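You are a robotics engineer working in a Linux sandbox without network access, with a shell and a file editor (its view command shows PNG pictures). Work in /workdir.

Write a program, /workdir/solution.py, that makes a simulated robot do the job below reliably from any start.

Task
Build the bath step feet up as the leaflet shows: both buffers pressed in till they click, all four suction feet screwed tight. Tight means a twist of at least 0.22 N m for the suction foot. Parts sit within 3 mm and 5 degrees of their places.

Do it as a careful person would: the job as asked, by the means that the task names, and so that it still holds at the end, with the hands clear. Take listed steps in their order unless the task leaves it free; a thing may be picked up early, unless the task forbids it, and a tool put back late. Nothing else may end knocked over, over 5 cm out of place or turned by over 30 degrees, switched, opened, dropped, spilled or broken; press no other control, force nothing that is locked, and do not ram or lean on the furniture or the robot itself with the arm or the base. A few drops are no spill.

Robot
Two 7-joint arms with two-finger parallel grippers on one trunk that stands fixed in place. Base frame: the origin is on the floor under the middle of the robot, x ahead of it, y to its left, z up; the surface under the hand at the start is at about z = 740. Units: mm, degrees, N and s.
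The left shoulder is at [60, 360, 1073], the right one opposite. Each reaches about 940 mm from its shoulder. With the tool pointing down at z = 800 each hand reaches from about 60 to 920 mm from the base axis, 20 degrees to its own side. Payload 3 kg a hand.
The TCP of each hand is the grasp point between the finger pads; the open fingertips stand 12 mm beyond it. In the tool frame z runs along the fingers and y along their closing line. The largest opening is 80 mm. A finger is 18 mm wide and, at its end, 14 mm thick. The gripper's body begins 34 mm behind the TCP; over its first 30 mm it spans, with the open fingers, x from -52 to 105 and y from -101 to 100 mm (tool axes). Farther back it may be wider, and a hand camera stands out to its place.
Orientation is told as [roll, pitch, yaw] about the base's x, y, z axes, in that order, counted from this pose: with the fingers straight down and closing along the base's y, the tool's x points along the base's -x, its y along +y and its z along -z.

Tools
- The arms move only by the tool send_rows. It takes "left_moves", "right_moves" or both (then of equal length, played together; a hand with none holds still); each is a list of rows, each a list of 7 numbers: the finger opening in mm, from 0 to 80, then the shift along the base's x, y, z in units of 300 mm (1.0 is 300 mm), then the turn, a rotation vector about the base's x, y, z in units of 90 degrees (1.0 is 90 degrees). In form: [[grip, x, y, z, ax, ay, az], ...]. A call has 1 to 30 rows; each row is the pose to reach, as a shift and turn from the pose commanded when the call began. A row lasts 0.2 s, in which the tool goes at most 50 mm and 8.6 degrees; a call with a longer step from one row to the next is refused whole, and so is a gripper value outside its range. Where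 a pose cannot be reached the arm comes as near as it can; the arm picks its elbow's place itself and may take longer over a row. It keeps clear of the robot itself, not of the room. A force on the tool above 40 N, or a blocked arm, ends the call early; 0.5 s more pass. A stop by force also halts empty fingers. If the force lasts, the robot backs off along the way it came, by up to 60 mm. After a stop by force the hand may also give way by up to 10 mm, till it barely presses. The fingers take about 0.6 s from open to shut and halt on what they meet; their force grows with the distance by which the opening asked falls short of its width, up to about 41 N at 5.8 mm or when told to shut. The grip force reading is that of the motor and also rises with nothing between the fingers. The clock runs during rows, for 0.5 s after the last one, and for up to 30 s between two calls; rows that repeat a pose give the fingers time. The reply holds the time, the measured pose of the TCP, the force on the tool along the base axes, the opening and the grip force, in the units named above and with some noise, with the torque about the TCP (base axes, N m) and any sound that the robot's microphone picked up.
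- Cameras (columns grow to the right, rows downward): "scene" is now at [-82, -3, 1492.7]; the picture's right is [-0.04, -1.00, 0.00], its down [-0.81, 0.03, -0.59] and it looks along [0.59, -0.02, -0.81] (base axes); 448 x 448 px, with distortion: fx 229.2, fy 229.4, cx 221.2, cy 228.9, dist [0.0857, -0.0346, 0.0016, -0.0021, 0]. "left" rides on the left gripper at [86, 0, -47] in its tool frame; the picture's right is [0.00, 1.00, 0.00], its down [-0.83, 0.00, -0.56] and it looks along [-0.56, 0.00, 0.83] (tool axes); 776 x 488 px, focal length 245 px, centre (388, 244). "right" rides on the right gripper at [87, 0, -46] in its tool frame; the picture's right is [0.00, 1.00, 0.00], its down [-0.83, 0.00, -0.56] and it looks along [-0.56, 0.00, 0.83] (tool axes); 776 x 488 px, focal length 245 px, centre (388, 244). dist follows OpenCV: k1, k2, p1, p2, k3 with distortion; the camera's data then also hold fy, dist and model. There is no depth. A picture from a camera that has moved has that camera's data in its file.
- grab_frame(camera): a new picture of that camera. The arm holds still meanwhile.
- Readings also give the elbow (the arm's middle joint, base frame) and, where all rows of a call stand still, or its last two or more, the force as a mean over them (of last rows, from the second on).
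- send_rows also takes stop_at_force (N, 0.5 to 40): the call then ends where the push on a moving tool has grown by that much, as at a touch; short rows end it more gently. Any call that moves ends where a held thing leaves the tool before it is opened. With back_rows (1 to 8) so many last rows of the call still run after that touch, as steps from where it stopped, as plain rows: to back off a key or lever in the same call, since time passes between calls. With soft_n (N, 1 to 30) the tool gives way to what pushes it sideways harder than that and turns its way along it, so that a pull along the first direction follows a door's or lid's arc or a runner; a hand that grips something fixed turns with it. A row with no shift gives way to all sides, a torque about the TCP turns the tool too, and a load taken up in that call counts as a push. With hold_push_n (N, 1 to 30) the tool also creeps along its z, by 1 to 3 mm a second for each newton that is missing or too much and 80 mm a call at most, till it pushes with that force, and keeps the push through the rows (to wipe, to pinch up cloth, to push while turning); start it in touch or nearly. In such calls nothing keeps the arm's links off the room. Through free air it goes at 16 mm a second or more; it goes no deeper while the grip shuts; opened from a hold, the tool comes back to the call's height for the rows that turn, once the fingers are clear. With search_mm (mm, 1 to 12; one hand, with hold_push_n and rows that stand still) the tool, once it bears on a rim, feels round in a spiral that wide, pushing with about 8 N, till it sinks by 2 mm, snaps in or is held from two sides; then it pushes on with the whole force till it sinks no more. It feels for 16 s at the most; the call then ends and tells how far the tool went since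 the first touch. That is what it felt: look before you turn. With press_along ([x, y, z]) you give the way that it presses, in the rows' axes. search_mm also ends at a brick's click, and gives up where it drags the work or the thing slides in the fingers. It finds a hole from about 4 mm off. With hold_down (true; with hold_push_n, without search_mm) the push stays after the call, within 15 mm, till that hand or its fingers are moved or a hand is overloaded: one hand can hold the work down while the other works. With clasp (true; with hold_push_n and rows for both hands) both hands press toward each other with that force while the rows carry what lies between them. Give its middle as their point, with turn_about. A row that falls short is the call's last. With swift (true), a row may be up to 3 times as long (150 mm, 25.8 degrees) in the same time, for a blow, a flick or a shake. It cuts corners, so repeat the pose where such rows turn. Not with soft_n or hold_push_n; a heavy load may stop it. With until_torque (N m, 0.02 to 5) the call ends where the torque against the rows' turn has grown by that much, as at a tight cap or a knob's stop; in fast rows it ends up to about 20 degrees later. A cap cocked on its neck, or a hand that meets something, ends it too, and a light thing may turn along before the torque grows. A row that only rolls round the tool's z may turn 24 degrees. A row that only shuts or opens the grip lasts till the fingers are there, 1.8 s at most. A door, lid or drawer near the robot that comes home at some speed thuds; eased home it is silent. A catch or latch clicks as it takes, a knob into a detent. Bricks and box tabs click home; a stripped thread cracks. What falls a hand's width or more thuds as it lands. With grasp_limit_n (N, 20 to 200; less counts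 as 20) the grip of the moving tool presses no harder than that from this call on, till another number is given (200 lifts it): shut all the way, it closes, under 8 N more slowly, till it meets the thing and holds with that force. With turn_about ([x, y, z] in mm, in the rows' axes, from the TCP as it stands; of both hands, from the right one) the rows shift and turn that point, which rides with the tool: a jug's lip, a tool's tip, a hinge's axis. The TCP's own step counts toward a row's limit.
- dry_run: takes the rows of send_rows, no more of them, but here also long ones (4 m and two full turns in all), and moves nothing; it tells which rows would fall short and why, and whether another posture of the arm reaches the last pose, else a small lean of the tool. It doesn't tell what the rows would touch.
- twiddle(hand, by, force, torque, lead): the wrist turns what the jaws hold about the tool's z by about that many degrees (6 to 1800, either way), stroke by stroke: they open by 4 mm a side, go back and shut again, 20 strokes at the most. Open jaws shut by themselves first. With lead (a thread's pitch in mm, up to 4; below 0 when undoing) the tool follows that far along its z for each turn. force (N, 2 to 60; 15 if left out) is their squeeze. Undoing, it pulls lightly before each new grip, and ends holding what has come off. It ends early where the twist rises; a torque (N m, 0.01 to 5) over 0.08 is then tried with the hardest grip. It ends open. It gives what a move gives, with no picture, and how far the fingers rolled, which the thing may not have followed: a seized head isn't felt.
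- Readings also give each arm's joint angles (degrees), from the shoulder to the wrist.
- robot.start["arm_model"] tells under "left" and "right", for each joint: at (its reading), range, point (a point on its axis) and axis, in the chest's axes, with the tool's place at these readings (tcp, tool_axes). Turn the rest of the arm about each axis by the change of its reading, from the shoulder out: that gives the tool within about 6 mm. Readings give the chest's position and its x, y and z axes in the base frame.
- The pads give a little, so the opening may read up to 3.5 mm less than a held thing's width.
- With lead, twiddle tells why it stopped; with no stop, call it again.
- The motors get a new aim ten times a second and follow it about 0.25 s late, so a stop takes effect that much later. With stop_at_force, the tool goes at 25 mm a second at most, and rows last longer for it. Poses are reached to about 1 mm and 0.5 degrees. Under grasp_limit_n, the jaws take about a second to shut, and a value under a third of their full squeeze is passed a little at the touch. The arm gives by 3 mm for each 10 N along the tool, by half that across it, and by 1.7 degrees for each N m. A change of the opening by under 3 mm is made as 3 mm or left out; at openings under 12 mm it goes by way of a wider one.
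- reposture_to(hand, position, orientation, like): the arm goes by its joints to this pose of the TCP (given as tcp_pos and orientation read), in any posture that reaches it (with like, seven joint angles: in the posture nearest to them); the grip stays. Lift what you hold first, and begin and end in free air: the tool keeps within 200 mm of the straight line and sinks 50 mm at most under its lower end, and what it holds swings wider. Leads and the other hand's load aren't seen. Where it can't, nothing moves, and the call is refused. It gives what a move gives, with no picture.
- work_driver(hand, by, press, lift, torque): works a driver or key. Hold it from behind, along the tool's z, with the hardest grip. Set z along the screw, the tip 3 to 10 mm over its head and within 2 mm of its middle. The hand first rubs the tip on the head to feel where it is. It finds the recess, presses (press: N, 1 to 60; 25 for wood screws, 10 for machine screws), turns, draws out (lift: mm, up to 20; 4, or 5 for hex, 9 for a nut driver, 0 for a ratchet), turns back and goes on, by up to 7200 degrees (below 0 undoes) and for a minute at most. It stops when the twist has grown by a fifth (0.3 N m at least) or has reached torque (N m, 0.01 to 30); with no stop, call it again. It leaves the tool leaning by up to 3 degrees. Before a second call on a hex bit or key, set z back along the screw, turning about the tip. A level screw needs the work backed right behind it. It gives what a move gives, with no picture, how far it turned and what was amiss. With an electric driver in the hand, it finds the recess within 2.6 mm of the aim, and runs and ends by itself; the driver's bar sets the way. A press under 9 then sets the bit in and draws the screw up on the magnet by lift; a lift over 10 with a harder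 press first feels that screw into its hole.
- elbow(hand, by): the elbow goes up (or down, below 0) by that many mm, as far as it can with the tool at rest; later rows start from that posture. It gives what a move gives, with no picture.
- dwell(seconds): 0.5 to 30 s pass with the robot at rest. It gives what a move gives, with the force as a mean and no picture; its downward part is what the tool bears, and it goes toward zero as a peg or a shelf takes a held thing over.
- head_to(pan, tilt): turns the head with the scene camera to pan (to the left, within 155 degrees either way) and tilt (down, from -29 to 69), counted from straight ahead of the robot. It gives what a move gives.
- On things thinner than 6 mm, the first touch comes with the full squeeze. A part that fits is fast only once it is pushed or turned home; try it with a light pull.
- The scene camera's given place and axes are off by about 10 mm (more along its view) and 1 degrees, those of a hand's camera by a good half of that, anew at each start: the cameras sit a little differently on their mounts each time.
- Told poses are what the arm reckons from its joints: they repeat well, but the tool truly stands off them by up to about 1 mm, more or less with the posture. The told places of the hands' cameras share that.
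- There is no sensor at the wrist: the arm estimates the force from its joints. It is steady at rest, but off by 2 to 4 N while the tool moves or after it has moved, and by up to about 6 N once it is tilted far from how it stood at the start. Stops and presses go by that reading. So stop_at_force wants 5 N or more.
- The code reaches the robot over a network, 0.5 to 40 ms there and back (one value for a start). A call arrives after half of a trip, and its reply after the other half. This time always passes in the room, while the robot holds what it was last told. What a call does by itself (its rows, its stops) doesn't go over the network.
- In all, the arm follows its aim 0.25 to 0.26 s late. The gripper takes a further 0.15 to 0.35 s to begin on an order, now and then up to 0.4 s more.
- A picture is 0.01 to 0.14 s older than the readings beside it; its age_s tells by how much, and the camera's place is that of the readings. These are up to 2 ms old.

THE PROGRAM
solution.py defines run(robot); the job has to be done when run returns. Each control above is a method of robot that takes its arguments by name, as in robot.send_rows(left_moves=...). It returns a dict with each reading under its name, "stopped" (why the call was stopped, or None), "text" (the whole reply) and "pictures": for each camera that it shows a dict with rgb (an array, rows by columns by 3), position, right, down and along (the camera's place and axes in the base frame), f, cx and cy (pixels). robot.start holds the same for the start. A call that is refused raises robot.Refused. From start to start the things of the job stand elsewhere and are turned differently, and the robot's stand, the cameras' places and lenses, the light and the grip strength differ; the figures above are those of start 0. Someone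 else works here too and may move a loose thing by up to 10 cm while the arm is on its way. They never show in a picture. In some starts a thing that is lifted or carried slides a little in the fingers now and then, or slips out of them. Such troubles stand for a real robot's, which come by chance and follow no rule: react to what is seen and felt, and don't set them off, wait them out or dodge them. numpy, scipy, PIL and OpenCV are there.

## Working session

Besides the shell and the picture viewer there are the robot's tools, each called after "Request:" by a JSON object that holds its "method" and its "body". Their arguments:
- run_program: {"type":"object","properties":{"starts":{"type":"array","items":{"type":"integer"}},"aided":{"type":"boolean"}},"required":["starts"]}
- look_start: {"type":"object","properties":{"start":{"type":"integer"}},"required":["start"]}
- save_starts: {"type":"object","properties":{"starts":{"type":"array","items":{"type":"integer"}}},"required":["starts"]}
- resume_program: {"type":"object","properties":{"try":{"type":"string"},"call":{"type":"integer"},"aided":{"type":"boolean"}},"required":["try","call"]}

Start 0 reads:
clock: 0.0
left_tcp_pos: [617.1, 285.9, 1021.2]
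left_orientation: [0.0, 0.0, 0.0]
left_ft_force: [0.0, 0.0, 0.0]
left_wrist_torque: [0.0, 0.0, 0.0]
left_opening: 79.9
left_grip_force: 0.0
left_joint angles: [5.6, 5.4, 2.1, 119.5, -0.2, 55.1, 7.8]
left_elbow: [170.9, 346.0, 1380.1]
right_tcp_pos: [574.4, -254.9, 1011.4]
right_orientation: [0.1, -0.1, 0.0]
right_ft_force: [0.0, 0.0, 0.0]
right_wrist_torque: [0.0, 0.0, 0.0]
right_opening: 79.9
right_grip_force: 0.0
right_joint angles: [7.1, 0.0, 4.4, 127.9, 0.1, 52.0, 11.4]
right_elbow: [141.0, -343.0, 1388.9]
chest position: [-0.1, -0.0, 1073.0]
chest axes: [[1.0, 0.0004, 0.0], [-0.0004, 1.0, 0.0], [0.0, 0.0, 1.0]]
head pan, tilt: [-2.1, 54.0]
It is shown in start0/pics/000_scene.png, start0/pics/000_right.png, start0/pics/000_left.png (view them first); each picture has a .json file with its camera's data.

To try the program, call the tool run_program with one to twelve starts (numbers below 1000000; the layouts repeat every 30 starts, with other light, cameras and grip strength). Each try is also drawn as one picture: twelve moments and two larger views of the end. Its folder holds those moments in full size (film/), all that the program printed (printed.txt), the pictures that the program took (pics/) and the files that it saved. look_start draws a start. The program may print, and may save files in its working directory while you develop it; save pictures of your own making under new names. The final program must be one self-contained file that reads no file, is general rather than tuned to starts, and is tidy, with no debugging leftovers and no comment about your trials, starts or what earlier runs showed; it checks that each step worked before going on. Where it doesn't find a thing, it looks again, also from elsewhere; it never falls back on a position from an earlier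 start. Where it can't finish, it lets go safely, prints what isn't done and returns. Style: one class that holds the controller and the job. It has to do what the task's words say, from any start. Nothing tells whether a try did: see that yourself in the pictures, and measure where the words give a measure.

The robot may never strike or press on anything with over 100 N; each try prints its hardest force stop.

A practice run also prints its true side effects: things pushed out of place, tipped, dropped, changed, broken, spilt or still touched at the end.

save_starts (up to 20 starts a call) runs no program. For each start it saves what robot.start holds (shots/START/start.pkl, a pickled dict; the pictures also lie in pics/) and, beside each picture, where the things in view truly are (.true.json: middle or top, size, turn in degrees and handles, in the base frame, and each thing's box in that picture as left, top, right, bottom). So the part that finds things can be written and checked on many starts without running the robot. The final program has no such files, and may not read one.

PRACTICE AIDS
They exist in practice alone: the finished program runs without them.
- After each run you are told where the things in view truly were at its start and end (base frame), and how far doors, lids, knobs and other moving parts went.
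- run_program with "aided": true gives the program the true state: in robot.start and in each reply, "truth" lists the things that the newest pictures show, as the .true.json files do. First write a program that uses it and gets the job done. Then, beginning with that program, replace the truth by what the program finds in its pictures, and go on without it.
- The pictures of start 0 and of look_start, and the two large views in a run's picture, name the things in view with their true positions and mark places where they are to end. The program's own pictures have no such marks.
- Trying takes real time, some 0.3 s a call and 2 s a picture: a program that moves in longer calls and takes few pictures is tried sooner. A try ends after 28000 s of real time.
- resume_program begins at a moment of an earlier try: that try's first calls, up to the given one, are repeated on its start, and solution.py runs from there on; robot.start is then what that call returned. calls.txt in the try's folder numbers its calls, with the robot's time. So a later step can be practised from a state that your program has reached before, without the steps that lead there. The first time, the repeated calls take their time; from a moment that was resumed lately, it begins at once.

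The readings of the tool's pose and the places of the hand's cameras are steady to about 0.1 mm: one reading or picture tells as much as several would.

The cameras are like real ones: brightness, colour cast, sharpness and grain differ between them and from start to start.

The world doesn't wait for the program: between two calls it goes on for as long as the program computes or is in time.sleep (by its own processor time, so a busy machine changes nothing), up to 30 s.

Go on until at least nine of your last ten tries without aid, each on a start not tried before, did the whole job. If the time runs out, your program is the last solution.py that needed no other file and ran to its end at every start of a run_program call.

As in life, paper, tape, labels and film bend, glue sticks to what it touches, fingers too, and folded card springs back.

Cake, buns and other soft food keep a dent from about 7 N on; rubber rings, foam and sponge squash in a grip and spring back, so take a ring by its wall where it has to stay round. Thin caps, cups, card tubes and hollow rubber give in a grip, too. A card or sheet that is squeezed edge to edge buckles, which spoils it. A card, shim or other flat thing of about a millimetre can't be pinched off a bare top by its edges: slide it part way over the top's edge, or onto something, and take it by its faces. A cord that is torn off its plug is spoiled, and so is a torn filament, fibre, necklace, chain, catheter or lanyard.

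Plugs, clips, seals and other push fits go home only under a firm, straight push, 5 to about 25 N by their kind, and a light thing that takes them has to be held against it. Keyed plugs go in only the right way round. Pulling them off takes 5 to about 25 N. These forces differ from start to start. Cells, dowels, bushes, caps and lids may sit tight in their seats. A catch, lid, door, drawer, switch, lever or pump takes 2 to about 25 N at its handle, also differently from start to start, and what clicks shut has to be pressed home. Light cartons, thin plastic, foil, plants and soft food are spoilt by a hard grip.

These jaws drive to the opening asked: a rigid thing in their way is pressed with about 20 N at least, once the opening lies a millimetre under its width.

```bash
cd /workdir; ls -laR . | head -50; cat start0/pics/*.json
```

```text
.:
total 16
drwxr-xr-x  4 agent agent 4096 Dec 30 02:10 .
drwxr-xr-x 22 root  root  4096 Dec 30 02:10 ..
drwxr-xr-x  2 agent agent 4096 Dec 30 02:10 pics
drwxr-xr-x  3 agent agent 4096 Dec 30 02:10 start0

./pics:
total 8
drwxr-xr-x 2 agent agent 4096 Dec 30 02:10 .
drwxr-xr-x 4 agent agent 4096 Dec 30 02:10 ..

./start0:
total 12
drwxr-xr-x 3 agent agent 4096 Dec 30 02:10 .
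drwxr-xr-x 4 agent agent 4096 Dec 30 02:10 ..
drwxr-xr-x 2 agent agent 4096 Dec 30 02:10 pics

./start0/pics:
total 1268
drwxr-xr-x 2 agent agent   4096 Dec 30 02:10 .
drwxr-xr-x 3 agent agent   4096 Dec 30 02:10 ..
-rw-r--r-- 1 agent agent    194 Jan  1  1970 000_left.json
-rw-r--r-- 1 agent agent 527744 Jan  1  1970 000_left.png
-rw-r--r-- 1 agent agent    192 Jan  1  1970 000_right.json
-rw-r--r-- 1 agent agent 457000 Jan  1  1970 000_right.png
-rw-r--r-- 1 agent agent    273 Jan  1  1970 000_scene.json
-rw-r--r-- 1 agent agent 289562 Jan  1  1970 000_scene.png
{"position": [531.3, 284.9, 1068.5], "right": [-0.0013, 1.0, -0.0006], "down": [0.8267, 0.0014, 0.5626], "along": [0.5626, 0.0003, -0.8267], "f": 244.6, "cx": 388.0, "cy": 244.0, "age_s": 0.024}{"position": [487.0, -255.3, 1058.6], "right": [-0.0012, 1.0, 0.0013], "down": [0.826, 0.0002, 0.5637], "along": [0.5637, 0.0018, -0.826], "f": 244.6, "cx": 388.0, "cy": 244.0, "age_s": 0.042}{"position": [-82.0, -3.0, 1492.7], "right": [-0.0359, -0.9994, 0.0], "down": [-0.8081, 0.029, -0.5884], "along": [0.588, -0.0211, -0.8086], "f": 229.2, "cx": 221.2, "cy": 228.9, "fy": 229.4, "dist": [0.0857, -0.0346, 0.0016, -0.0021, 0], "model": "radial", "age_s": 0.035}
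```

View /workdir/start0/pics/000_scene.png

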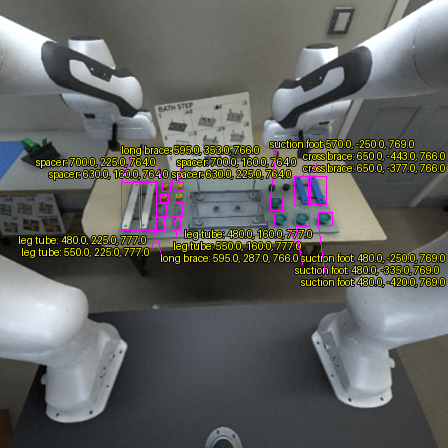

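View /workdir/start0/pics/000_right.png

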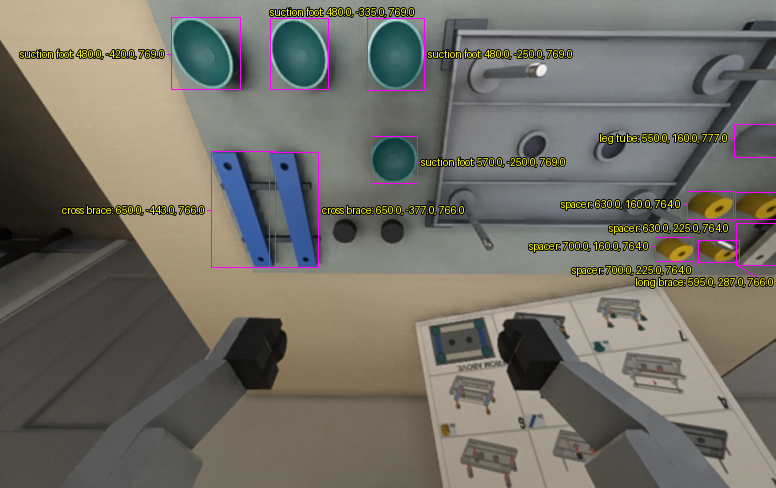

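View /workdir/start0/pics/000_left.png

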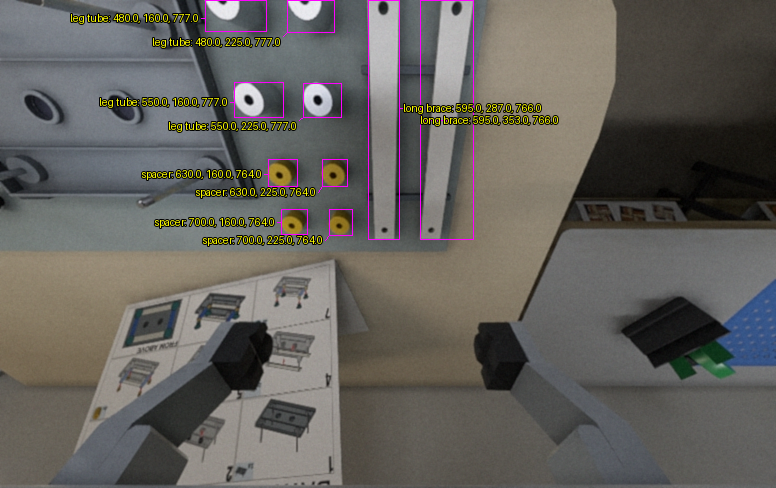

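Request:
{"method": "save_starts", "body": {"starts": [0,1,2,3,4,5,6,7,8,9,10,11,12,13,14,15,16,17,18,19]}}

```text
shots/0: start.pkl, pics/000_scene.true.json, pics/000_right.true.json, pics/000_left.true.json
shots/1: start.pkl, pics/000_scene.true.json, pics/000_right.true.json, pics/000_left.true.json
shots/2: start.pkl, pics/000_scene.true.json, pics/000_right.true.json, pics/000_left.true.json
shots/3: start.pkl, pics/000_scene.true.json, pics/000_right.true.json, pics/000_left.true.json
shots/4: start.pkl, pics/000_scene.true.json, pics/000_right.true.json, pics/000_left.true.json
shots/5: start.pkl, pics/000_scene.true.json, pics/000_right.true.json, pics/000_left.true.json
shots/6: start.pkl, pics/000_scene.true.json, pics/000_right.true.json, pics/000_left.true.json
shots/7: start.pkl, pics/000_scene.true.json, pics/000_right.true.json, pics/000_left.true.json
shots/8: start.pkl, pics/000_scene.true.json, pics/000_right.true.json, pics/000_left.true.json
shots/9: start.pkl, pics/000_scene.true.json, pics/000_right.true.json, pics/000_left.true.json
shots/10: start.pkl, pics/000_scene.true.json, pics/000_right.true.json, pics/000_left.true.json
shots/11: start.pkl, pics/000_scene.true.json, pics/000_right.true.json, pics/000_left.true.json
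shots/12: start.pkl, pics/000_scene.true.json, pics/000_right.true.json, pics/000_left.true.json
shots/13: start.pkl, pics/000_scene.true.json, pics/000_right.true.json, pics/000_left.true.json
shots/14: start.pkl, pics/000_scene.true.json, pics/000_right.true.json, pics/000_left.true.json
shots/15: start.pkl, pics/000_scene.true.json, pics/000_right.true.json, pics/000_left.true.json
shots/16: start.pkl, pics/000_scene.true.json, pics/000_right.true.json, pics/000_left.true.json
shots/17: start.pkl, pics/000_scene.true.json, pics/000_right.true.json, pics/000_left.true.json
shots/18: start.pkl, pics/000_scene.true.json, pics/000_right.true.json, pics/000_left.true.json
shots/19: start.pkl, pics/000_scene.true.json, pics/000_right.true.json, pics/000_left.true.json
```

Request:
{"method": "look_start", "body": {"start": 1}}

```text
clock: 0.0
left_tcp_pos: [573.3, 296.5, 1042.3]
left_orientation: [0.0, 0.0, 0.0]
left_ft_force: [0.0, 0.0, 0.0]
left_wrist_torque: [0.0, 0.0, 0.0]
left_opening: 79.9
left_grip_force: 0.1
left_joint angles: [5.3, -3.4, 1.7, 127.0, 0.1, 56.4, 7.0]
left_elbow: [123.0, 352.0, 1393.1]
right_tcp_pos: [592.4, -231.8, 1099.7]
right_orientation: [0.0, 0.0, 0.2]
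right_ft_force: [0.0, 0.0, 0.0]
right_wrist_torque: [0.0, 0.0, 0.0]
right_opening: 79.9
right_grip_force: 0.2
right_joint angles: [8.8, -1.2, 4.7, 115.6, 0.1, 65.5, 13.3]
right_elbow: [133.9, -342.0, 1391.1]
chest position: [-0.1, 0.0, 1073.1]
chest axes: [[1.0, 0.0004, 0.0], [-0.0004, 1.0, 0.0], [0.0, 0.0, 1.0]]
head pan, tilt: [-5.2, 40.6]
pictures: runs/002_start1/pics/000_scene.png, runs/002_start1/pics/000_right.png, runs/002_start1/pics/000_left.png
```

```bash
cd /workdir; cat shots/0/pics/000_scene.true.json; echo; cat shots/0/pics/000_right.true.json; echo; ls -R shots/0; python3 -c "
import pickle
s=pickle.load(open('shots/0/start.pkl','rb'))
for k,v in s.items():
    if k!='pictures': print(k, repr(v))
print({k:{a:(b if a!='rgb' else b.shape) for a,b in v.items()} for k,v in s['pictures'].items()})
"; nproc; free -g; python3 -c "import cv2,scipy,numpy;print(cv2.__version__,scipy.__version__,numpy.__version__)"; pip list 2>/dev/null
```

```text
{"time_s": 0.0, "things": [{"name": "leg tube", "centre": [480.0, 160.0, 777.0], "size": [28.0, 28.0, 50.0], "yaw": -90.0, "tilt": 0, "foot_top_z": [752.0, 802.0], "box": [171, 216, 180, 230]}, {"name": "spacer", "centre": [630.0, 160.0, 764.0], "size": [28.0, 28.0, 24.0], "yaw": -90.0, "tilt": 0, "foot_top_z": [752.0, 776.0], "box": [175, 193, 183, 202]}, {"name": "leg tube", "centre": [480.0, 225.0, 777.0], "size": [28.0, 28.0, 50.0], "yaw": -90.0, "tilt": 0, "foot_top_z": [752.0, 802.0], "box": [153, 217, 164, 230]}, {"name": "spacer", "centre": [630.0, 225.0, 764.0], "size": [28.0, 28.0, 24.0], "yaw": -90.0, "tilt": 0, "foot_top_z": [752.0, 776.0], "box": [160, 194, 168, 202]}, {"name": "leg tube", "centre": [550.0, 160.0, 777.0], "size": [28.0, 28.0, 50.0], "yaw": -90.0, "tilt": 0, "foot_top_z": [752.0, 802.0], "box":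 [173, 203, 182, 216]}, {"name": "spacer", "centre": [700.0, 160.0, 764.0], "size": [28.0, 28.0, 24.0], "yaw": -90.0, "tilt": 0, "foot_top_z": [752.0, 776.0], "box": [177, 182, 183, 190]}, {"name": "leg tube", "centre": [550.0, 225.0, 777.0], "size": [28.0, 28.0, 50.0], "yaw": -90.0, "tilt": 0, "foot_top_z": [752.0, 802.0], "box": [156, 203, 166, 216]}, {"name": "spacer", "centre": [700.0, 225.0, 764.0], "size": [28.0, 28.0, 24.0], "yaw": -90.0, "tilt": 0, "foot_top_z": [752.0, 776.0], "box": [162, 183, 170, 191]}, {"name": "long brace", "centre": [595.0, 353.0, 766.0], "size": [260.0, 28.0, 8.0], "yaw": 0.0, "tilt": 0, "foot_top_z": [762.0, 770.0], "box": [121, 182, 141, 230]}, {"name": "cross brace", "centre": [650.0, -377.0, 766.0], "size": [166.0, 28.0, 8.0], "yaw": 0.0, "tilt": 0, "foot_top_z": [762.0, 770.0], "box": [294, 176, 310, 205]}, {"name": "long brace", "centre": [595.0, 287.0, 766.0], "size": [260.0, 28.0, 8.0], "yaw": 0.0, "tilt": 0, "foot_top_z": [762.0, 770.0], "box": [139, 182, 156, 230]}, {"name": "cross brace", "centre": [650.0, -443.0, 766.0], "size": [166.0, 28.0, 8.0], "yaw": 0.0, "tilt": 0, "foot_top_z": [762.0, 770.0], "box": [308, 176, 326, 204]}, {"name": "suction foot", "centre": [480.0, -250.0, 769.0], "size": [50.0, 50.0, 34.0], "yaw": -90.0, "tilt": 0, "foot_top_z": [752.0, 785.0], "box": [274, 213, 287, 227]}, {"name": "suction foot", "centre": [480.0, -335.0, 769.0], "size": [50.0, 50.0, 34.0], "yaw": -90.0, "tilt": 0, "foot_top_z": [752.0, 785.0], "box": [295, 213, 309, 226]}, {"name": "suction foot", "centre": [570.0, -250.0, 769.0], "size": [50.0, 50.0, 34.0], "yaw": -90.0, "tilt": 0, "foot_top_z": [752.0, 785.0], "box": [270, 197, 282, 210]}, {"name": "suction foot", "centre": [480.0, -420.0, 769.0], "size": [50.0, 50.0, 34.0], "yaw":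 -90.0, "tilt": 0, "foot_top_z": [752.0, 785.0], "box": [318, 212, 332, 225]}]}
{"time_s": 0.0, "things": [{"name": "leg tube", "centre": [480.0, 160.0, 777.0], "size": [28.0, 28.0, 50.0], "yaw": -90.0, "tilt": 0, "foot_top_z": [752.0, 802.0]}, {"name": "spacer", "centre": [630.0, 160.0, 764.0], "size": [28.0, 28.0, 24.0], "yaw": -90.0, "tilt": 0, "foot_top_z": [752.0, 776.0], "box": [687, 191, 733, 219]}, {"name": "leg tube", "centre": [480.0, 225.0, 777.0], "size": [28.0, 28.0, 50.0], "yaw": -90.0, "tilt": 0, "foot_top_z": [752.0, 802.0]}, {"name": "spacer", "centre": [630.0, 225.0, 764.0], "size": [28.0, 28.0, 24.0], "yaw": -90.0, "tilt": 0, "foot_top_z": [752.0, 776.0], "box": [735, 192, 776, 219]}, {"name": "leg tube", "centre": [550.0, 160.0, 777.0], "size": [28.0, 28.0, 50.0], "yaw": -90.0, "tilt": 0, "foot_top_z": [752.0, 802.0], "box": [734, 124, 776, 157]}, {"name": "spacer", "centre": [700.0, 160.0, 764.0], "size": [28.0, 28.0, 24.0], "yaw": -90.0, "tilt": 0, "foot_top_z": [752.0, 776.0], "box": [655, 237, 693, 261]}, {"name": "leg tube", "centre": [550.0, 225.0, 777.0], "size": [28.0, 28.0, 50.0], "yaw": -90.0, "tilt": 0, "foot_top_z": [752.0, 802.0]}, {"name": "spacer", "centre": [700.0, 225.0, 764.0], "size": [28.0, 28.0, 24.0], "yaw": -90.0, "tilt": 0, "foot_top_z": [752.0, 776.0], "box": [698, 240, 739, 262]}, {"name": "long brace", "centre": [595.0, 353.0, 766.0], "size": [260.0, 28.0, 8.0], "yaw": 0.0, "tilt": 0, "foot_top_z": [762.0, 770.0]}, {"name": "cross brace", "centre": [650.0, -377.0, 766.0], "size": [166.0, 28.0, 8.0], "yaw": 0.0, "tilt": 0, "foot_top_z": [762.0, 770.0], "box": [269, 152, 318, 267]}, {"name": "long brace", "centre": [595.0, 287.0, 766.0], "size": [260.0, 28.0, 8.0], "yaw": 0.0, "tilt": 0, "foot_top_z": [762.0, 770.0], "box": [736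, 223, 776, 265]}, {"name": "cross brace", "centre": [650.0, -443.0, 766.0], "size": [166.0, 28.0, 8.0], "yaw": 0.0, "tilt": 0, "foot_top_z": [762.0, 770.0], "box": [211, 151, 275, 267]}, {"name": "suction foot", "centre": [480.0, -250.0, 769.0], "size": [50.0, 50.0, 34.0], "yaw": -90.0, "tilt": 0, "foot_top_z": [752.0, 785.0], "box": [367, 18, 424, 90]}, {"name": "suction foot", "centre": [480.0, -335.0, 769.0], "size": [50.0, 50.0, 34.0], "yaw": -90.0, "tilt": 0, "foot_top_z": [752.0, 785.0], "box": [270, 18, 328, 89]}, {"name": "suction foot", "centre": [570.0, -250.0, 769.0], "size": [50.0, 50.0, 34.0], "yaw": -90.0, "tilt": 0, "foot_top_z": [752.0, 785.0], "box": [371, 136, 417, 183]}, {"name": "suction foot", "centre": [480.0, -420.0, 769.0], "size": [50.0, 50.0, 34.0], "yaw": -90.0, "tilt": 0, "foot_top_z": [752.0, 785.0], "box": [171, 17, 240, 89]}]}
shots/0:
pics
start.pkl

shots/0/pics:
000_left.json
000_left.png
000_left.true.json
000_right.json
000_right.png
000_right.true.json
000_scene.json
000_scene.png
000_scene.true.json
stopped None
text 'clock: 0.0\nleft_tcp_pos: [617.1, 285.9, 1021.2]\nleft_orientation: [0.0, 0.0, 0.0]\nleft_ft_force: [0.0, 0.0, 0.0]\nleft_wrist_torque: [0.0, 0.0, 0.0]\nleft_opening: 79.9\nleft_grip_force: 0.0\nleft_joint angles: [5.6, 5.4, 2.1, 119.5, -0.2, 55.1, 7.8]\nleft_elbow: [170.9, 346.0, 1380.1]\nright_tcp_pos: [574.4, -254.9, 1011.4]\nright_orientation: [0.1, -0.1, 0.0]\nright_ft_force: [0.0, 0.0, 0.0]\nright_wrist_torque: [0.0, 0.0, 0.0]\nright_opening: 79.9\nright_grip_force: 0.0\nright_joint angles: [7.1, 0.0, 4.4, 127.9, 0.1, 52.0, 11.4]\nright_elbow: [141.0, -343.0, 1388.9]\nchest position: [-0.1, -0.0, 1073.0]\nchest axes: [[1.0, 0.0004, 0.0], [-0.0004, 1.0, 0.0], [0.0, 0.0, 1.0]]\nhead pan, tilt: [-2.1, 54.0]'
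clock 0.0
left_tcp_pos [617.1, 285.9, 1021.2]
left_orientation [0.0, 0.0, 0.0]
left_ft_force [0.0, 0.0, 0.0]
left_wrist_torque [0.0, 0.0, 0.0]
left_opening 79.9
left_grip_force 0.0
left_joint angles [5.6, 5.4, 2.1, 119.5, -0.2, 55.1, 7.8]
left_elbow [170.9, 346.0, 1380.1]
right_tcp_pos [574.4, -254.9, 1011.4]
right_orientation [0.1, -0.1, 0.0]
right_ft_force [0.0, 0.0, 0.0]
right_wrist_torque [0.0, 0.0, 0.0]
right_opening 79.9
right_grip_force 0.0
right_joint angles [7.1, 0.0, 4.4, 127.9, 0.1, 52.0, 11.4]
right_elbow [141.0, -343.0, 1388.9]
chest position [-0.1, -0.0, 1073.0]
chest axes [[1.0, 0.0004, 0.0], [-0.0004, 1.0, 0.0], [0.0, 0.0, 1.0]]
head pan, tilt [-2.1, 54.0]
arm_model {'left': {'at': [5.56, 5.35, 2.1, 119.49, -0.23, 55.12, 7.8], 'range': [[-164.0, 164.0], [-99.0, 99.0], [-164.0, 164.0], [6.0, 174.0], [-164.0, 164.0], [-33.0, 179.0], [-209.0, 119.0]], 'point': [[60.0, 360.0, 0.0], [60.0, 360.0, 0.0], [89.4, 357.1, 314.6], [170.8, 346.2, 306.9], [529.8, 297.5, 155.3], [529.8, 297.5, 155.3], [617.0, 285.5, 48.3]], 'axis': [[0.0, 0.0, -1.0], [0.0969, 0.9953, 0.0], [-0.0929, 0.009, -0.9956], [0.1331, 0.9911, -0.0034], [-0.8132, 0.1112, 0.5713], [0.1353, 0.9908, -0.0002], [-0.0007, 0.0003, 1.0]], 'slides': [False, False, False, False, False, False, False], 'tcp': [617.1, 285.5, -51.7], 'tool_axes': [[-1.0, -0.0003, -0.0007], [-0.0003, 1.0, -0.0003], [0.0007, -0.0003, -1.0]]}, 'right': {'at': [7.12, 0.04, 4.38, 127.88, 0.08, 51.95, 11.43], 'range': [[-164.0, 164.0], [-99.0, 99.0], [-164.0, 164.0], [6.0, 174.0], [-164.0, 164.0], [-33.0, 179.0], [-209.0, 119.0]], 'point': [[60.0, -360.0, 0.0], [60.0, -360.0, 0.0], [60.2, -360.0, 316.0], [141.0, -343.5, 315.9], [487.6, -273.0, 145.1], [487.6, -273.0, 145.1], [574.1, -255.3, 38.3]], 'axis': [[0.0, 0.0, 1.0], [-0.124,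 0.9923, 0.0], [0.0007, 0.0001, 1.0], [-0.1995, 0.9799, 0.0001], [0.7731, 0.1574, -0.6145], [-0.1986, 0.9801, 0.0012], [0.002, 0.0016, -1.0]], 'slides': [False, False, False, False, False, False, False], 'tcp': [574.3, -255.2, -61.7], 'tool_axes': [[-1.0, -0.0004, -0.002], [-0.0004, 1.0, 0.0016], [0.002, 0.0016, -1.0]]}}
{'scene': {'position': array([ -82. ,   -3. , 1492.7]), 'right': array([-0.0359, -0.9994,  0.    ]), 'down': array([-0.8081,  0.029 , -0.5884]), 'along': array([ 0.588 , -0.0211, -0.8086]), 'f': 229.2, 'cx': 221.2, 'cy': 228.9, 'fy': 229.4, 'dist': array([ 0.0857, -0.0346,  0.0016, -0.0021,  0.    ]), 'model': 'radial', 'age_s': 0.035, 'rgb': (448, 448, 3)}, 'right': {'position': array([ 487. , -255.3, 1058.6]), 'right': array([-0.0012,  1.    ,  0.0013]), 'down': array([8.260e-01, 2.000e-04, 5.637e-01]), 'along': array([ 0.5637,  0.0018, -0.826 ]), 'f': 244.6, 'cx': 388.0, 'cy': 244.0, 'age_s': 0.042, 'rgb': (488, 776, 3)}, 'left': {'position': array([ 531.3,  284.9, 1068.5]), 'right': array([-1.3e-03,  1.0e+00, -6.0e-04]), 'down': array([0.8267, 0.0014, 0.5626]), 'along': array([ 5.626e-01,  3.000e-04, -8.267e-01]), 'f': 244.6, 'cx': 388.0, 'cy': 244.0, 'age_s': 0.024, 'rgb': (488, 776, 3)}}
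2
               total        used        free      shared  buff/cache   available
Mem:               3           0           3           0           0           3
Swap:              0           0           0
4.12.0 1.16.1 2.3.5
```

View /workdir/runs/002_start1/pics/000_scene.png

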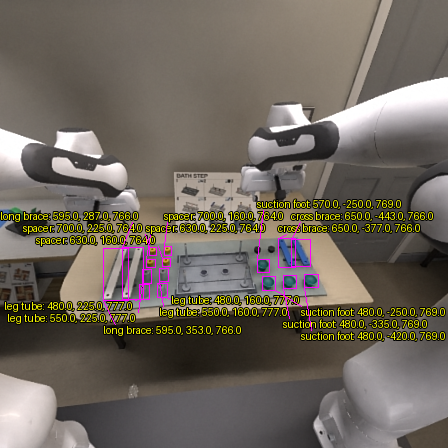

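```bash
cd /workdir; python3 -c "
import json
for s in range(20):
    t=json.load(open(f'shots/{s}/pics/000_scene.true.json'))['things']
    print(s, len(t), ' '.join(f\"{x['name'][:5]}:{x['centre'][0]:.0f},{x['centre'][1]:.0f},{x['centre'][2]:.0f},{x['yaw']:.0f}\" for x in t))
"
python3 -c "
import cv2,numpy as np
ims=[cv2.imread(f'/workdir/shots/{s}/pics/000_scene.png') for s in range(20)]
g=np.vstack([np.hstack(ims[i*4:i*4+4]) for i in range(3)])
cv2.imwrite('/workdir/pics/grid_a.png',g)
g=np.vstack([np.hstack(ims[12+i*4:12+i*4+4]) for i in range(2)])
cv2.imwrite('/workdir/pics/grid_b.png',g)
"
```

```text
0 16 leg t:480,160,777,-90 space:630,160,764,-90 leg t:480,225,777,-90 space:630,225,764,-90 leg t:550,160,777,-90 space:700,160,764,-90 leg t:550,225,777,-90 space:700,225,764,-90 long :595,353,766,0 cross:650,-377,766,0 long :595,287,766,0 cross:650,-443,766,0 sucti:480,-250,769,-90 sucti:480,-335,769,-90 sucti:570,-250,769,-90 sucti:480,-420,769,-90
1 16 leg t:480,160,777,-90 space:630,160,764,-90 leg t:480,225,777,-90 space:630,225,764,-90 leg t:550,160,777,-90 space:700,160,764,-90 leg t:550,225,777,-90 space:700,225,764,-90 long :595,353,766,0 cross:650,-377,766,0 long :595,287,766,0 cross:650,-443,766,0 sucti:480,-250,769,-90 sucti:480,-335,769,-90 sucti:570,-250,769,-90 sucti:480,-420,769,-90
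2 16 leg t:480,160,777,-90 space:630,160,764,-90 leg t:480,225,777,-90 space:630,225,764,-90 leg t:550,160,777,-90 space:700,160,764,-90 leg t:550,225,777,-90 space:700,225,764,-90 long :595,353,766,0 cross:650,-377,766,0 long :595,287,766,0 cross:650,-443,766,0 sucti:480,-250,769,-90 sucti:480,-335,769,-90 sucti:570,-250,769,-90 sucti:480,-420,769,-90
3 16 leg t:480,160,777,-90 space:630,160,764,-90 leg t:480,225,777,-90 space:630,225,764,-90 leg t:550,160,777,-90 space:700,160,764,-90 leg t:550,225,777,-90 space:700,225,764,-90 long :595,353,766,0 cross:650,-377,766,0 long :595,287,766,0 cross:650,-443,766,0 sucti:480,-250,769,-90 sucti:480,-335,769,-90 sucti:570,-250,769,-90 sucti:480,-420,769,-90
4 16 leg t:480,160,777,-90 space:630,160,764,-90 leg t:480,225,777,-90 space:630,225,764,-90 leg t:550,160,777,-90 space:700,160,764,-90 leg t:550,225,777,-90 space:700,225,764,-90 long :595,353,766,0 cross:650,-377,766,0 long :595,287,766,0 cross:650,-443,766,0 sucti:480,-250,769,-90 sucti:480,-335,769,-90 sucti:570,-250,769,-90 sucti:480,-420,769,-90
5 16 leg t:480,160,777,-90 space:630,160,764,-90 leg t:480,225,777,-90 space:630,225,764,-90 leg t:550,160,777,-90 space:700,160,764,-90 leg t:550,225,777,-90 space:700,225,764,-90 long :595,353,766,0 cross:650,-377,766,0 long :595,287,766,0 cross:650,-443,766,0 sucti:480,-250,769,-90 sucti:480,-335,769,-90 sucti:570,-250,769,-90 sucti:480,-420,769,-90
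6 16 leg t:480,160,777,-90 space:630,160,764,-90 leg t:480,225,777,-90 space:630,225,764,-90 leg t:550,160,777,-90 space:700,160,764,-90 leg t:550,225,777,-90 space:700,225,764,-90 long :595,353,766,0 cross:650,-377,766,0 long :595,287,766,0 cross:650,-443,766,0 sucti:480,-250,769,-90 sucti:480,-335,769,-90 sucti:570,-250,769,-90 sucti:480,-420,769,-90
7 16 leg t:480,160,777,-90 space:630,160,764,-90 leg t:480,225,777,-90 space:630,225,764,-90 leg t:550,160,777,-90 space:700,160,764,-90 leg t:550,225,777,-90 space:700,225,764,-90 long :595,353,766,0 cross:650,-377,766,0 long :595,287,766,0 cross:650,-443,766,0 sucti:480,-250,769,-90 sucti:480,-335,769,-90 sucti:570,-250,769,-90 sucti:480,-420,769,-90
8 16 leg t:480,160,777,-90 space:630,160,764,-90 leg t:480,225,777,-90 space:630,225,764,-90 leg t:550,160,777,-90 space:700,160,764,-90 leg t:550,225,777,-90 space:700,225,764,-90 long :595,353,766,0 cross:650,-377,766,0 long :595,287,766,0 cross:650,-443,766,0 sucti:480,-250,769,-90 sucti:480,-335,769,-90 sucti:570,-250,769,-90 sucti:480,-420,769,-90
9 16 leg t:480,160,777,-90 space:630,160,764,-90 leg t:480,225,777,-90 space:630,225,764,-90 leg t:550,160,777,-90 space:700,160,764,-90 leg t:550,225,777,-90 space:700,225,764,-90 long :595,353,766,0 cross:650,-377,766,0 long :595,287,766,0 cross:650,-443,766,0 sucti:480,-250,769,-90 sucti:480,-335,769,-90 sucti:570,-250,769,-90 sucti:480,-420,769,-90
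10 16 leg t:480,160,777,-90 space:630,160,764,-90 leg t:480,225,777,-90 space:630,225,764,-90 leg t:550,160,777,-90 space:700,160,764,-90 leg t:550,225,777,-90 space:700,225,764,-90 long :595,353,766,0 cross:650,-377,766,0 long :595,287,766,0 cross:650,-443,766,0 sucti:480,-250,769,-90 sucti:480,-335,769,-90 sucti:570,-250,769,-90 sucti:480,-420,769,-90
11 16 leg t:480,160,777,-90 space:630,160,764,-90 leg t:480,225,777,-90 space:630,225,764,-90 leg t:550,160,777,-90 space:700,160,764,-90 leg t:550,225,777,-90 space:700,225,764,-90 long :595,353,766,0 cross:650,-377,766,0 long :595,287,766,0 cross:650,-443,766,0 sucti:480,-250,769,-90 sucti:480,-335,769,-90 sucti:570,-250,769,-90 sucti:480,-420,769,-90
12 16 leg t:480,160,777,-90 space:630,160,764,-90 leg t:480,225,777,-90 space:630,225,764,-90 leg t:550,160,777,-90 space:700,160,764,-90 leg t:550,225,777,-90 space:700,225,764,-90 long :595,353,766,0 cross:650,-377,766,0 long :595,287,766,0 cross:650,-443,766,0 sucti:480,-250,769,-90 sucti:480,-335,769,-90 sucti:570,-250,769,-90 sucti:480,-420,769,-90
13 16 leg t:480,160,777,-90 space:630,160,764,-90 leg t:480,225,777,-90 space:630,225,764,-90 leg t:550,160,777,-90 space:700,160,764,-90 leg t:550,225,777,-90 space:700,225,764,-90 long :595,353,766,0 cross:650,-377,766,0 long :595,287,766,0 cross:650,-443,766,0 sucti:480,-250,769,-90 sucti:480,-335,769,-90 sucti:570,-250,769,-90 sucti:480,-420,769,-90
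14 16 leg t:480,160,777,-90 space:630,160,764,-90 leg t:480,225,777,-90 space:630,225,764,-90 leg t:550,160,777,-90 space:700,160,764,-90 leg t:550,225,777,-90 space:700,225,764,-90 long :595,353,766,0 cross:650,-377,766,0 long :595,287,766,0 cross:650,-443,766,0 sucti:480,-250,769,-90 sucti:480,-335,769,-90 sucti:570,-250,769,-90 sucti:480,-420,769,-90
15 16 leg t:480,160,777,-90 space:630,160,764,-90 leg t:480,225,777,-90 space:630,225,764,-90 leg t:550,160,777,-90 space:700,160,764,-90 leg t:550,225,777,-90 space:700,225,764,-90 long :595,353,766,0 cross:650,-377,766,0 long :595,287,766,0 cross:650,-443,766,0 sucti:480,-250,769,-90 sucti:480,-335,769,-90 sucti:570,-250,769,-90 sucti:480,-420,769,-90
16 16 leg t:480,160,777,-90 space:630,160,764,-90 leg t:480,225,777,-90 space:630,225,764,-90 leg t:550,160,777,-90 space:700,160,764,-90 leg t:550,225,777,-90 space:700,225,764,-90 long :595,353,766,0 cross:650,-377,766,0 long :595,287,766,0 cross:650,-443,766,0 sucti:480,-250,769,-90 sucti:480,-335,769,-90 sucti:570,-250,769,-90 sucti:480,-420,769,-90
17 16 leg t:480,160,777,-90 space:630,160,764,-90 leg t:480,225,777,-90 space:630,225,764,-90 leg t:550,160,777,-90 space:700,160,764,-90 leg t:550,225,777,-90 space:700,225,764,-90 long :595,353,766,0 cross:650,-377,766,0 long :595,287,766,0 cross:650,-443,766,0 sucti:480,-250,769,-90 sucti:480,-335,769,-90 sucti:570,-250,769,-90 sucti:480,-420,769,-90
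18 16 leg t:480,160,777,-90 space:630,160,764,-90 leg t:480,225,777,-90 space:630,225,764,-90 leg t:550,160,777,-90 space:700,160,764,-90 leg t:550,225,777,-90 space:700,225,764,-90 long :595,353,766,0 cross:650,-377,766,0 long :595,287,766,0 cross:650,-443,766,0 sucti:480,-250,769,-90 sucti:480,-335,769,-90 sucti:570,-250,769,-90 sucti:480,-420,769,-90
19 16 leg t:480,160,777,-90 space:630,160,764,-90 leg t:480,225,777,-90 space:630,225,764,-90 leg t:550,160,777,-90 space:700,160,764,-90 leg t:550,225,777,-90 space:700,225,764,-90 long :595,353,766,0 cross:650,-377,766,0 long :595,287,766,0 cross:650,-443,766,0 sucti:480,-250,769,-90 sucti:480,-335,769,-90 sucti:570,-250,769,-90 sucti:480,-420,769,-90
```

View /workdir/pics/grid_a.png

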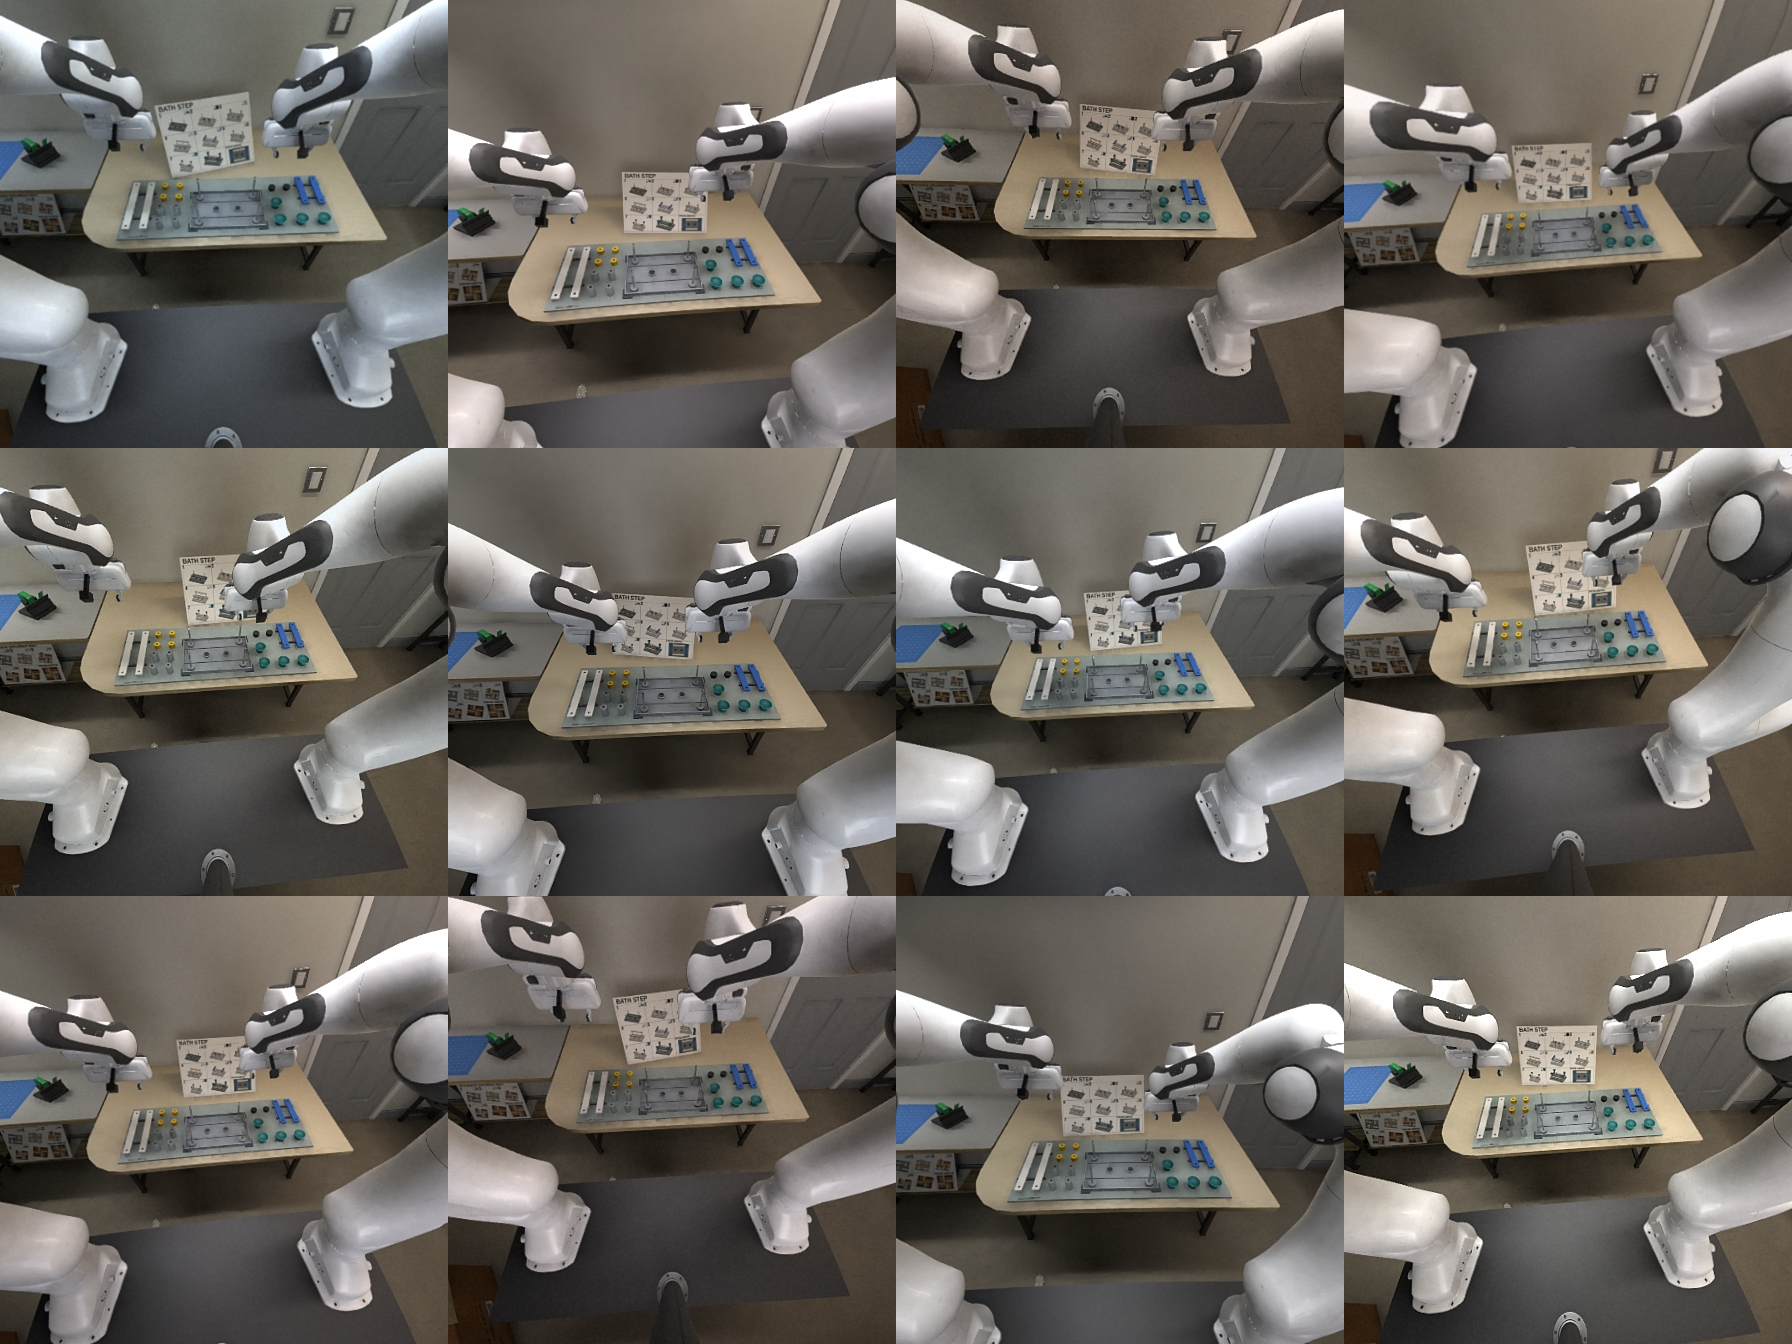

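```bash
mkdir -p /workdir/dev; cd /workdir; cat > dev/base.py <<'EOF'
import numpy as np, cv2, pickle
from scipy.spatial.transform import Rotation as Rot

DOWN = np.diag([-1.0, 1.0, -1.0])
def rot(rpy):
    return Rot.from_euler('xyz', rpy, degrees=True)

class Base:
    def __init__(self, robot):
        self.robot = robot
        self.last = dict(robot.start)
        self.pos = {h: np.array(self.last[h + '_tcp_pos'], float) for h in ('left', 'right')}
        self.rot = {h: rot(self.last[h + '_orientation']) for h in ('left', 'right')}
        self.grip = {h: 80.0 if self.last[h + '_opening'] > 78 else 0.0 for h in ('left', 'right')}
        self.n = 0
    def note(self, r, h, tag=''):
        self.last.update(r)
        print(tag, h, 't', r.get('clock'), r.get(h + '_tcp_pos'), r.get(h + '_orientation'), 'F', r.get(h + '_ft_force'), 'T', r.get(h + '_wrist_torque'),
              'open', r.get(h + '_opening'), r.get(h + '_grip_force'), 'stop', r.get('stopped'))
        extra = [l for l in r['text'].split('\n') if not l.startswith(('clock', 'left_', 'right_', 'chest', 'head pan'))]
        if extra: print('   ', extra)
        return r
    def sync(self, h):
        self.pos[h] = np.array(self.last[h + '_tcp_pos'], float)
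        self.rot[h] = rot(self.last[h + '_orientation'])
    def move(self, h, pos=None, rpy=None, grip=None, step=40, hold=0, astep=8.0, tag='move', **kw):
        pos = self.pos[h] if pos is None else np.array(pos, float)
        R = self.rot[h] if rpy is None else rot(rpy)
        if grip is not None: self.grip[h] = grip
        d = pos - self.pos[h]
        rv = (R * self.rot[h].inv()).as_rotvec(degrees=True)
        n = int(max(1, np.ceil(np.linalg.norm(d) / step), np.ceil(np.linalg.norm(rv) / astep)))
        rows = [[float(self.grip[h])] + list(d * k / n / 300) + list(rv * k / n / 90) for k in range(1, n + 1)]
        rows += [rows[-1]] * hold
        r = self.robot.send_rows(**{h + '_moves': [[float(v) for v in row] for row in rows]}, **kw)
        self.note(r, h, tag)
        self.pos[h], self.rot[h] = pos, R
        if r['stopped'] or 'hold_push_n' in kw or 'soft_n' in kw: self.sync(h)
        return r
    def snap(self, cam, name):
        r = self.robot.grab_frame(camera=cam)
        p = r['pictures'][cam]
        d = dict(p); d['reading'] = {k: v for k, v in self.last.items() if k not in ('pictures', 'arm_model')}
        if 'truth' in r: d['truth'] = r['truth']
        pickle.dump(d, open(name + '.pkl', 'wb'))
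        cv2.imwrite(name + '.png', p['rgb'][..., ::-1])
        return p
EOF
cat dev/base.py > solution.py; cat >> solution.py <<'EOF'

def run(robot):
    b = Base(robot)
    b.move('left', [560, 380, 1020], [0,0,0])
    b.move('right', [760, -20, 1000], [0,-30,0], hold=2)
    r=robot.grab_frame(camera='right'); print(r.keys(), r['text'])
    b.snap('right', 'leaf0')
    b.move('right', [790, 20, 960], [0,-30,0], hold=2)
    b.snap('right', 'leaf1')
    b.move('right', [600, -30, 1000], [0,0,0], hold=2)
    b.snap('right', 'top0')
    b.move('right', [590, -30, 1000], [0,30,0], hold=2)
    b.snap('right', 'top1')
    b.move('right', [480, -30, 900], [0,-10,0], hold=2)
    b.snap('right', 'top2')
    b.move('right', [480, -250, 900], [0,0,0], hold=2)
    b.move('right', [680, -250, 840], [0,0,0], hold=2)
    b.snap('right', 'buf0')
    b.move('right', [480, -300, 850], [0,0,0], hold=2)
    b.snap('right', 'foot0')
    b.move('right', [420, -300, 830], [0,-35,0], hold=2)
    b.snap('right', 'foot1')
    b.move('left', [520, 200, 860], [0,0,0], hold=2)
    b.snap('left', 'tube0')
    b.move('left', [430, 200, 850], [0,-30,0], hold=2)
    b.snap('left', 'tube1')
EOF
```

```text
(no output)
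```

Request:
{"method": "run_program", "body": {"starts": [1], "aided": true}}

```text
start 1: the program ran to its end; ended at 29 s after 23 calls; force stops 0; side effects: none; picture: runs/003_start1/film.png
truly, at the start (base frame, mm): leg tube middle [480.0, 160.0, 777.0], turned -90.0 degrees; spacer middle [630.0, 160.0, 764.0], turned -90.0 degrees; leg tube middle [480.0, 225.0, 777.0], turned -90.0 degrees; spacer middle [630.0, 225.0, 764.0], turned -90.0 degrees; leg tube middle [550.0, 160.0, 777.0], turned -90.0 degrees; spacer middle [700.0, 160.0, 764.0], turned -90.0 degrees; leg tube middle [550.0, 225.0, 777.0], turned -90.0 degrees; spacer middle [700.0, 225.0, 764.0], turned -90.0 degrees; long brace middle [595.0, 353.0, 766.0], turned 0.0 degrees; cross brace middle [650.0, -377.0, 766.0], turned 0.0 degrees; long brace middle [595.0, 287.0, 766.0], turned 0.0 degrees; cross brace middle [650.0, -443.0, 766.0], turned 0.0 degrees; suction foot middle [480.0, -250.0, 769.0], turned -90.0 degrees; suction foot middle [480.0, -335.0, 769.0], turned -90.0 degrees; suction foot middle [570.0, -250.0, 769.0], turned -90.0 degrees; suction foot middle [480.0, -420.0, 769.0], turned -90.0 degrees
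truly, at the end (base frame, mm): leg tube middle [480.0, 160.0, 777.0], turned -90.0 degrees; spacer middle [630.0, 160.0, 764.0], turned -90.0 degrees; leg tube middle [480.0, 225.0, 777.0], turned -90.0 degrees; spacer middle [630.0, 225.0, 764.0], turned -90.0 degrees; leg tube middle [550.0, 160.0, 777.0], turned -90.0 degrees; spacer middle [700.0, 160.0, 764.0], turned -90.0 degrees; leg tube middle [550.0, 225.0, 777.0], turned -90.0 degrees; spacer middle [700.0, 225.0, 764.0], turned -90.0 degrees; long brace middle [595.0, 353.0, 766.0], turned 0.0 degrees; cross brace middle [650.0, -377.0, 766.0], turned 0.0 degrees; long brace middle [595.0, 287.0, 766.0], turned 0.0 degrees; cross brace middle [650.0, -443.0, 766.0], turned 0.0 degrees; suction foot middle [480.0, -250.0, 769.0], turned -90.0 degrees; suction foot middle [480.0, -335.0, 769.0], turned -90.0 degrees; suction foot middle [570.0, -250.0, 769.0], turned -90.0 degrees; suction foot middle [480.0, -420.0, 769.0], turned -90.0 degrees
move left t 1.2 [560.3, 379.6, 1019.6] [-0.1, 0.0, 0.0] F [0.2, -0.4, 0.7] T [0.08, 0.16, -0.01] open 79.9 0.1 stop None
    ["left joints allow a turn about the tool's z of: [200.0, -120.0]"]
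move right t 3.8 [759.6, -19.9, 999.7] [0.0, -30.0, 0.1] F [-1.0, -1.4, 1.5] T [0.03, -0.09, 0.07] open 79.9 0.0 stop None
    ["right joints allow a turn about the tool's z of: [110.0, -270.0]"]
dict_keys(['stopped', 'text', 'taken', 'truth', 'pictures']) taken
move right t 5.3 [790.4, 19.9, 959.8] [0.0, -30.0, 0.0] F [0.1, -2.0, -0.3] T [0.16, -0.16, 0.25] open 79.9 0.0 stop None
    ["right joints allow a turn about the tool's z of: [100.0, -270.0]"]
move right t 7.5 [600.1, -30.1, 1000.2] [0.2, -0.2, -0.1] F [-1.6, 0.9, 0.4] T [-0.12, -0.23, 0.11] open 79.9 0.1 stop None
    ["right joints allow a turn about the tool's z of: [90.0, -270.0]"]
move right t 9.3 [590.2, -30.6, 1000.3] [0.2, 30.2, 0.2] F [-0.7, 1.1, 1.3] T [-0.15, 0.08, 0.22] open 79.9 0.0 stop None
    ["right joints allow a turn about the tool's z of: [90.0, -270.0]"]
move right t 11.3 [480.3, -30.3, 900.2] [0.0, -10.1, 0.0] F [-0.6, -0.9, 0.8] T [0.0, -0.07, 0.15] open 79.9 0.1 stop None
    ["right joints allow a turn about the tool's z of: [70.0, -290.0]"]
move right t 13.5 [480.4, -250.5, 900.4] [-0.1, -0.1, 0.0] F [-0.8, 0.0, 1.0] T [-0.03, -0.09, 0.27] open 79.9 0.0 stop None
    ["right joints allow a turn about the tool's z of: [100.0, -220.0]"]
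move right t 15.6 [680.1, -250.8, 840.1] [-0.1, 0.0, 0.0] F [-0.8, 1.3, 0.5] T [-0.21, 0.05, 0.15] open 79.9 0.0 stop None
    ["right joints allow a turn about the tool's z of: [140.0, -250.0]"]
move right t 17.8 [480.1, -300.4, 849.8] [-0.1, -0.1, 0.0] F [0.0, -0.5, 0.5] T [0.03, 0.15, 0.08] open 79.9 0.0 stop None
    ["right joints allow a turn about the tool's z of: [110.0, -220.0]"]
move right t 22.2 [420.4, -300.1, 830.1] [0.2, -34.8, 0.0] F [-0.8, -0.4, 0.4] T [0.06, -0.1, 0.24] open 79.9 0.1 stop None
    ["right joints allow a turn about the tool's z of: [250.0, -170.0]"]
move left t 24.6 [519.8, 199.8, 859.7] [0.0, 0.0, 0.0] F [-0.4, 0.4, 0.8] T [0.11, 0.05, 0.06] open 79.9 0.0 stop None
    ["left joints allow a turn about the tool's z of: [270.0, -100.0]"]
move left t 28.7 [429.9, 199.7, 850.1] [0.3, -29.9, -0.1] F [0.7, -0.8, -0.2] T [-0.06, -0.14, 0.1] open 79.9 0.0 stop None
    ["left joints allow a turn about the tool's z of: [170.0, -240.0]"]
```

```bash
cd /workdir; ls runs/003_start1 runs/003_start1/*/; cat runs/003_start1/calls.txt | head -30
```

```text
runs/003_start1:
buf0.pkl
buf0.png
calls.txt
film
film.png
foot0.pkl
foot0.png
foot1.pkl
foot1.png
leaf0.pkl
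leaf0.png
leaf1.pkl
leaf1.png
pics
printed.txt
solution.py
top0.pkl
top0.png
top1.pkl
top1.png
top2.pkl
top2.png
tube0.pkl
tube0.png
tube1.pkl
tube1.png

runs/003_start1/film/:
00_0s.png
01_0s.png
02_5s.png
03_5s.png
04_11s.png
05_11s.png
06_18s.png
07_18s.png
08_25s.png
09_25s.png
10_29s.png
11_29s.png

runs/003_start1/pics/:
000_left.json
000_left.png
000_right.json
000_right.png
000_scene.json
000_scene.png
003_right.json
003_right.png
004_right.json
004_right.png
007_right.json
007_right.png
009_right.json
009_right.png
011_right.json
011_right.png
014_right.json
014_right.png
017_right.json
017_right.png
020_right.json
020_right.png
022_right.json
022_right.png
025_left.json
025_left.png
027_left.json
027_left.png
1 1.2 s send_rows
2 3.8 s send_rows
3 3.9 s grab_frame
4 3.9 s grab_frame
5 5.3 s send_rows
6 5.3 s grab_frame
7 7.5 s send_rows
8 7.5 s grab_frame
9 9.3 s send_rows
10 9.3 s grab_frame
11 11.3 s send_rows
12 11.3 s grab_frame
13 13.5 s send_rows
14 15.6 s send_rows
15 15.6 s grab_frame
16 17.8 s send_rows
17 17.8 s grab_frame
18 22.2 s send_rows
19 22.2 s grab_frame
20 24.6 s send_rows
21 24.6 s grab_frame
22 28.7 s send_rows
23 28.8 s grab_frame
```

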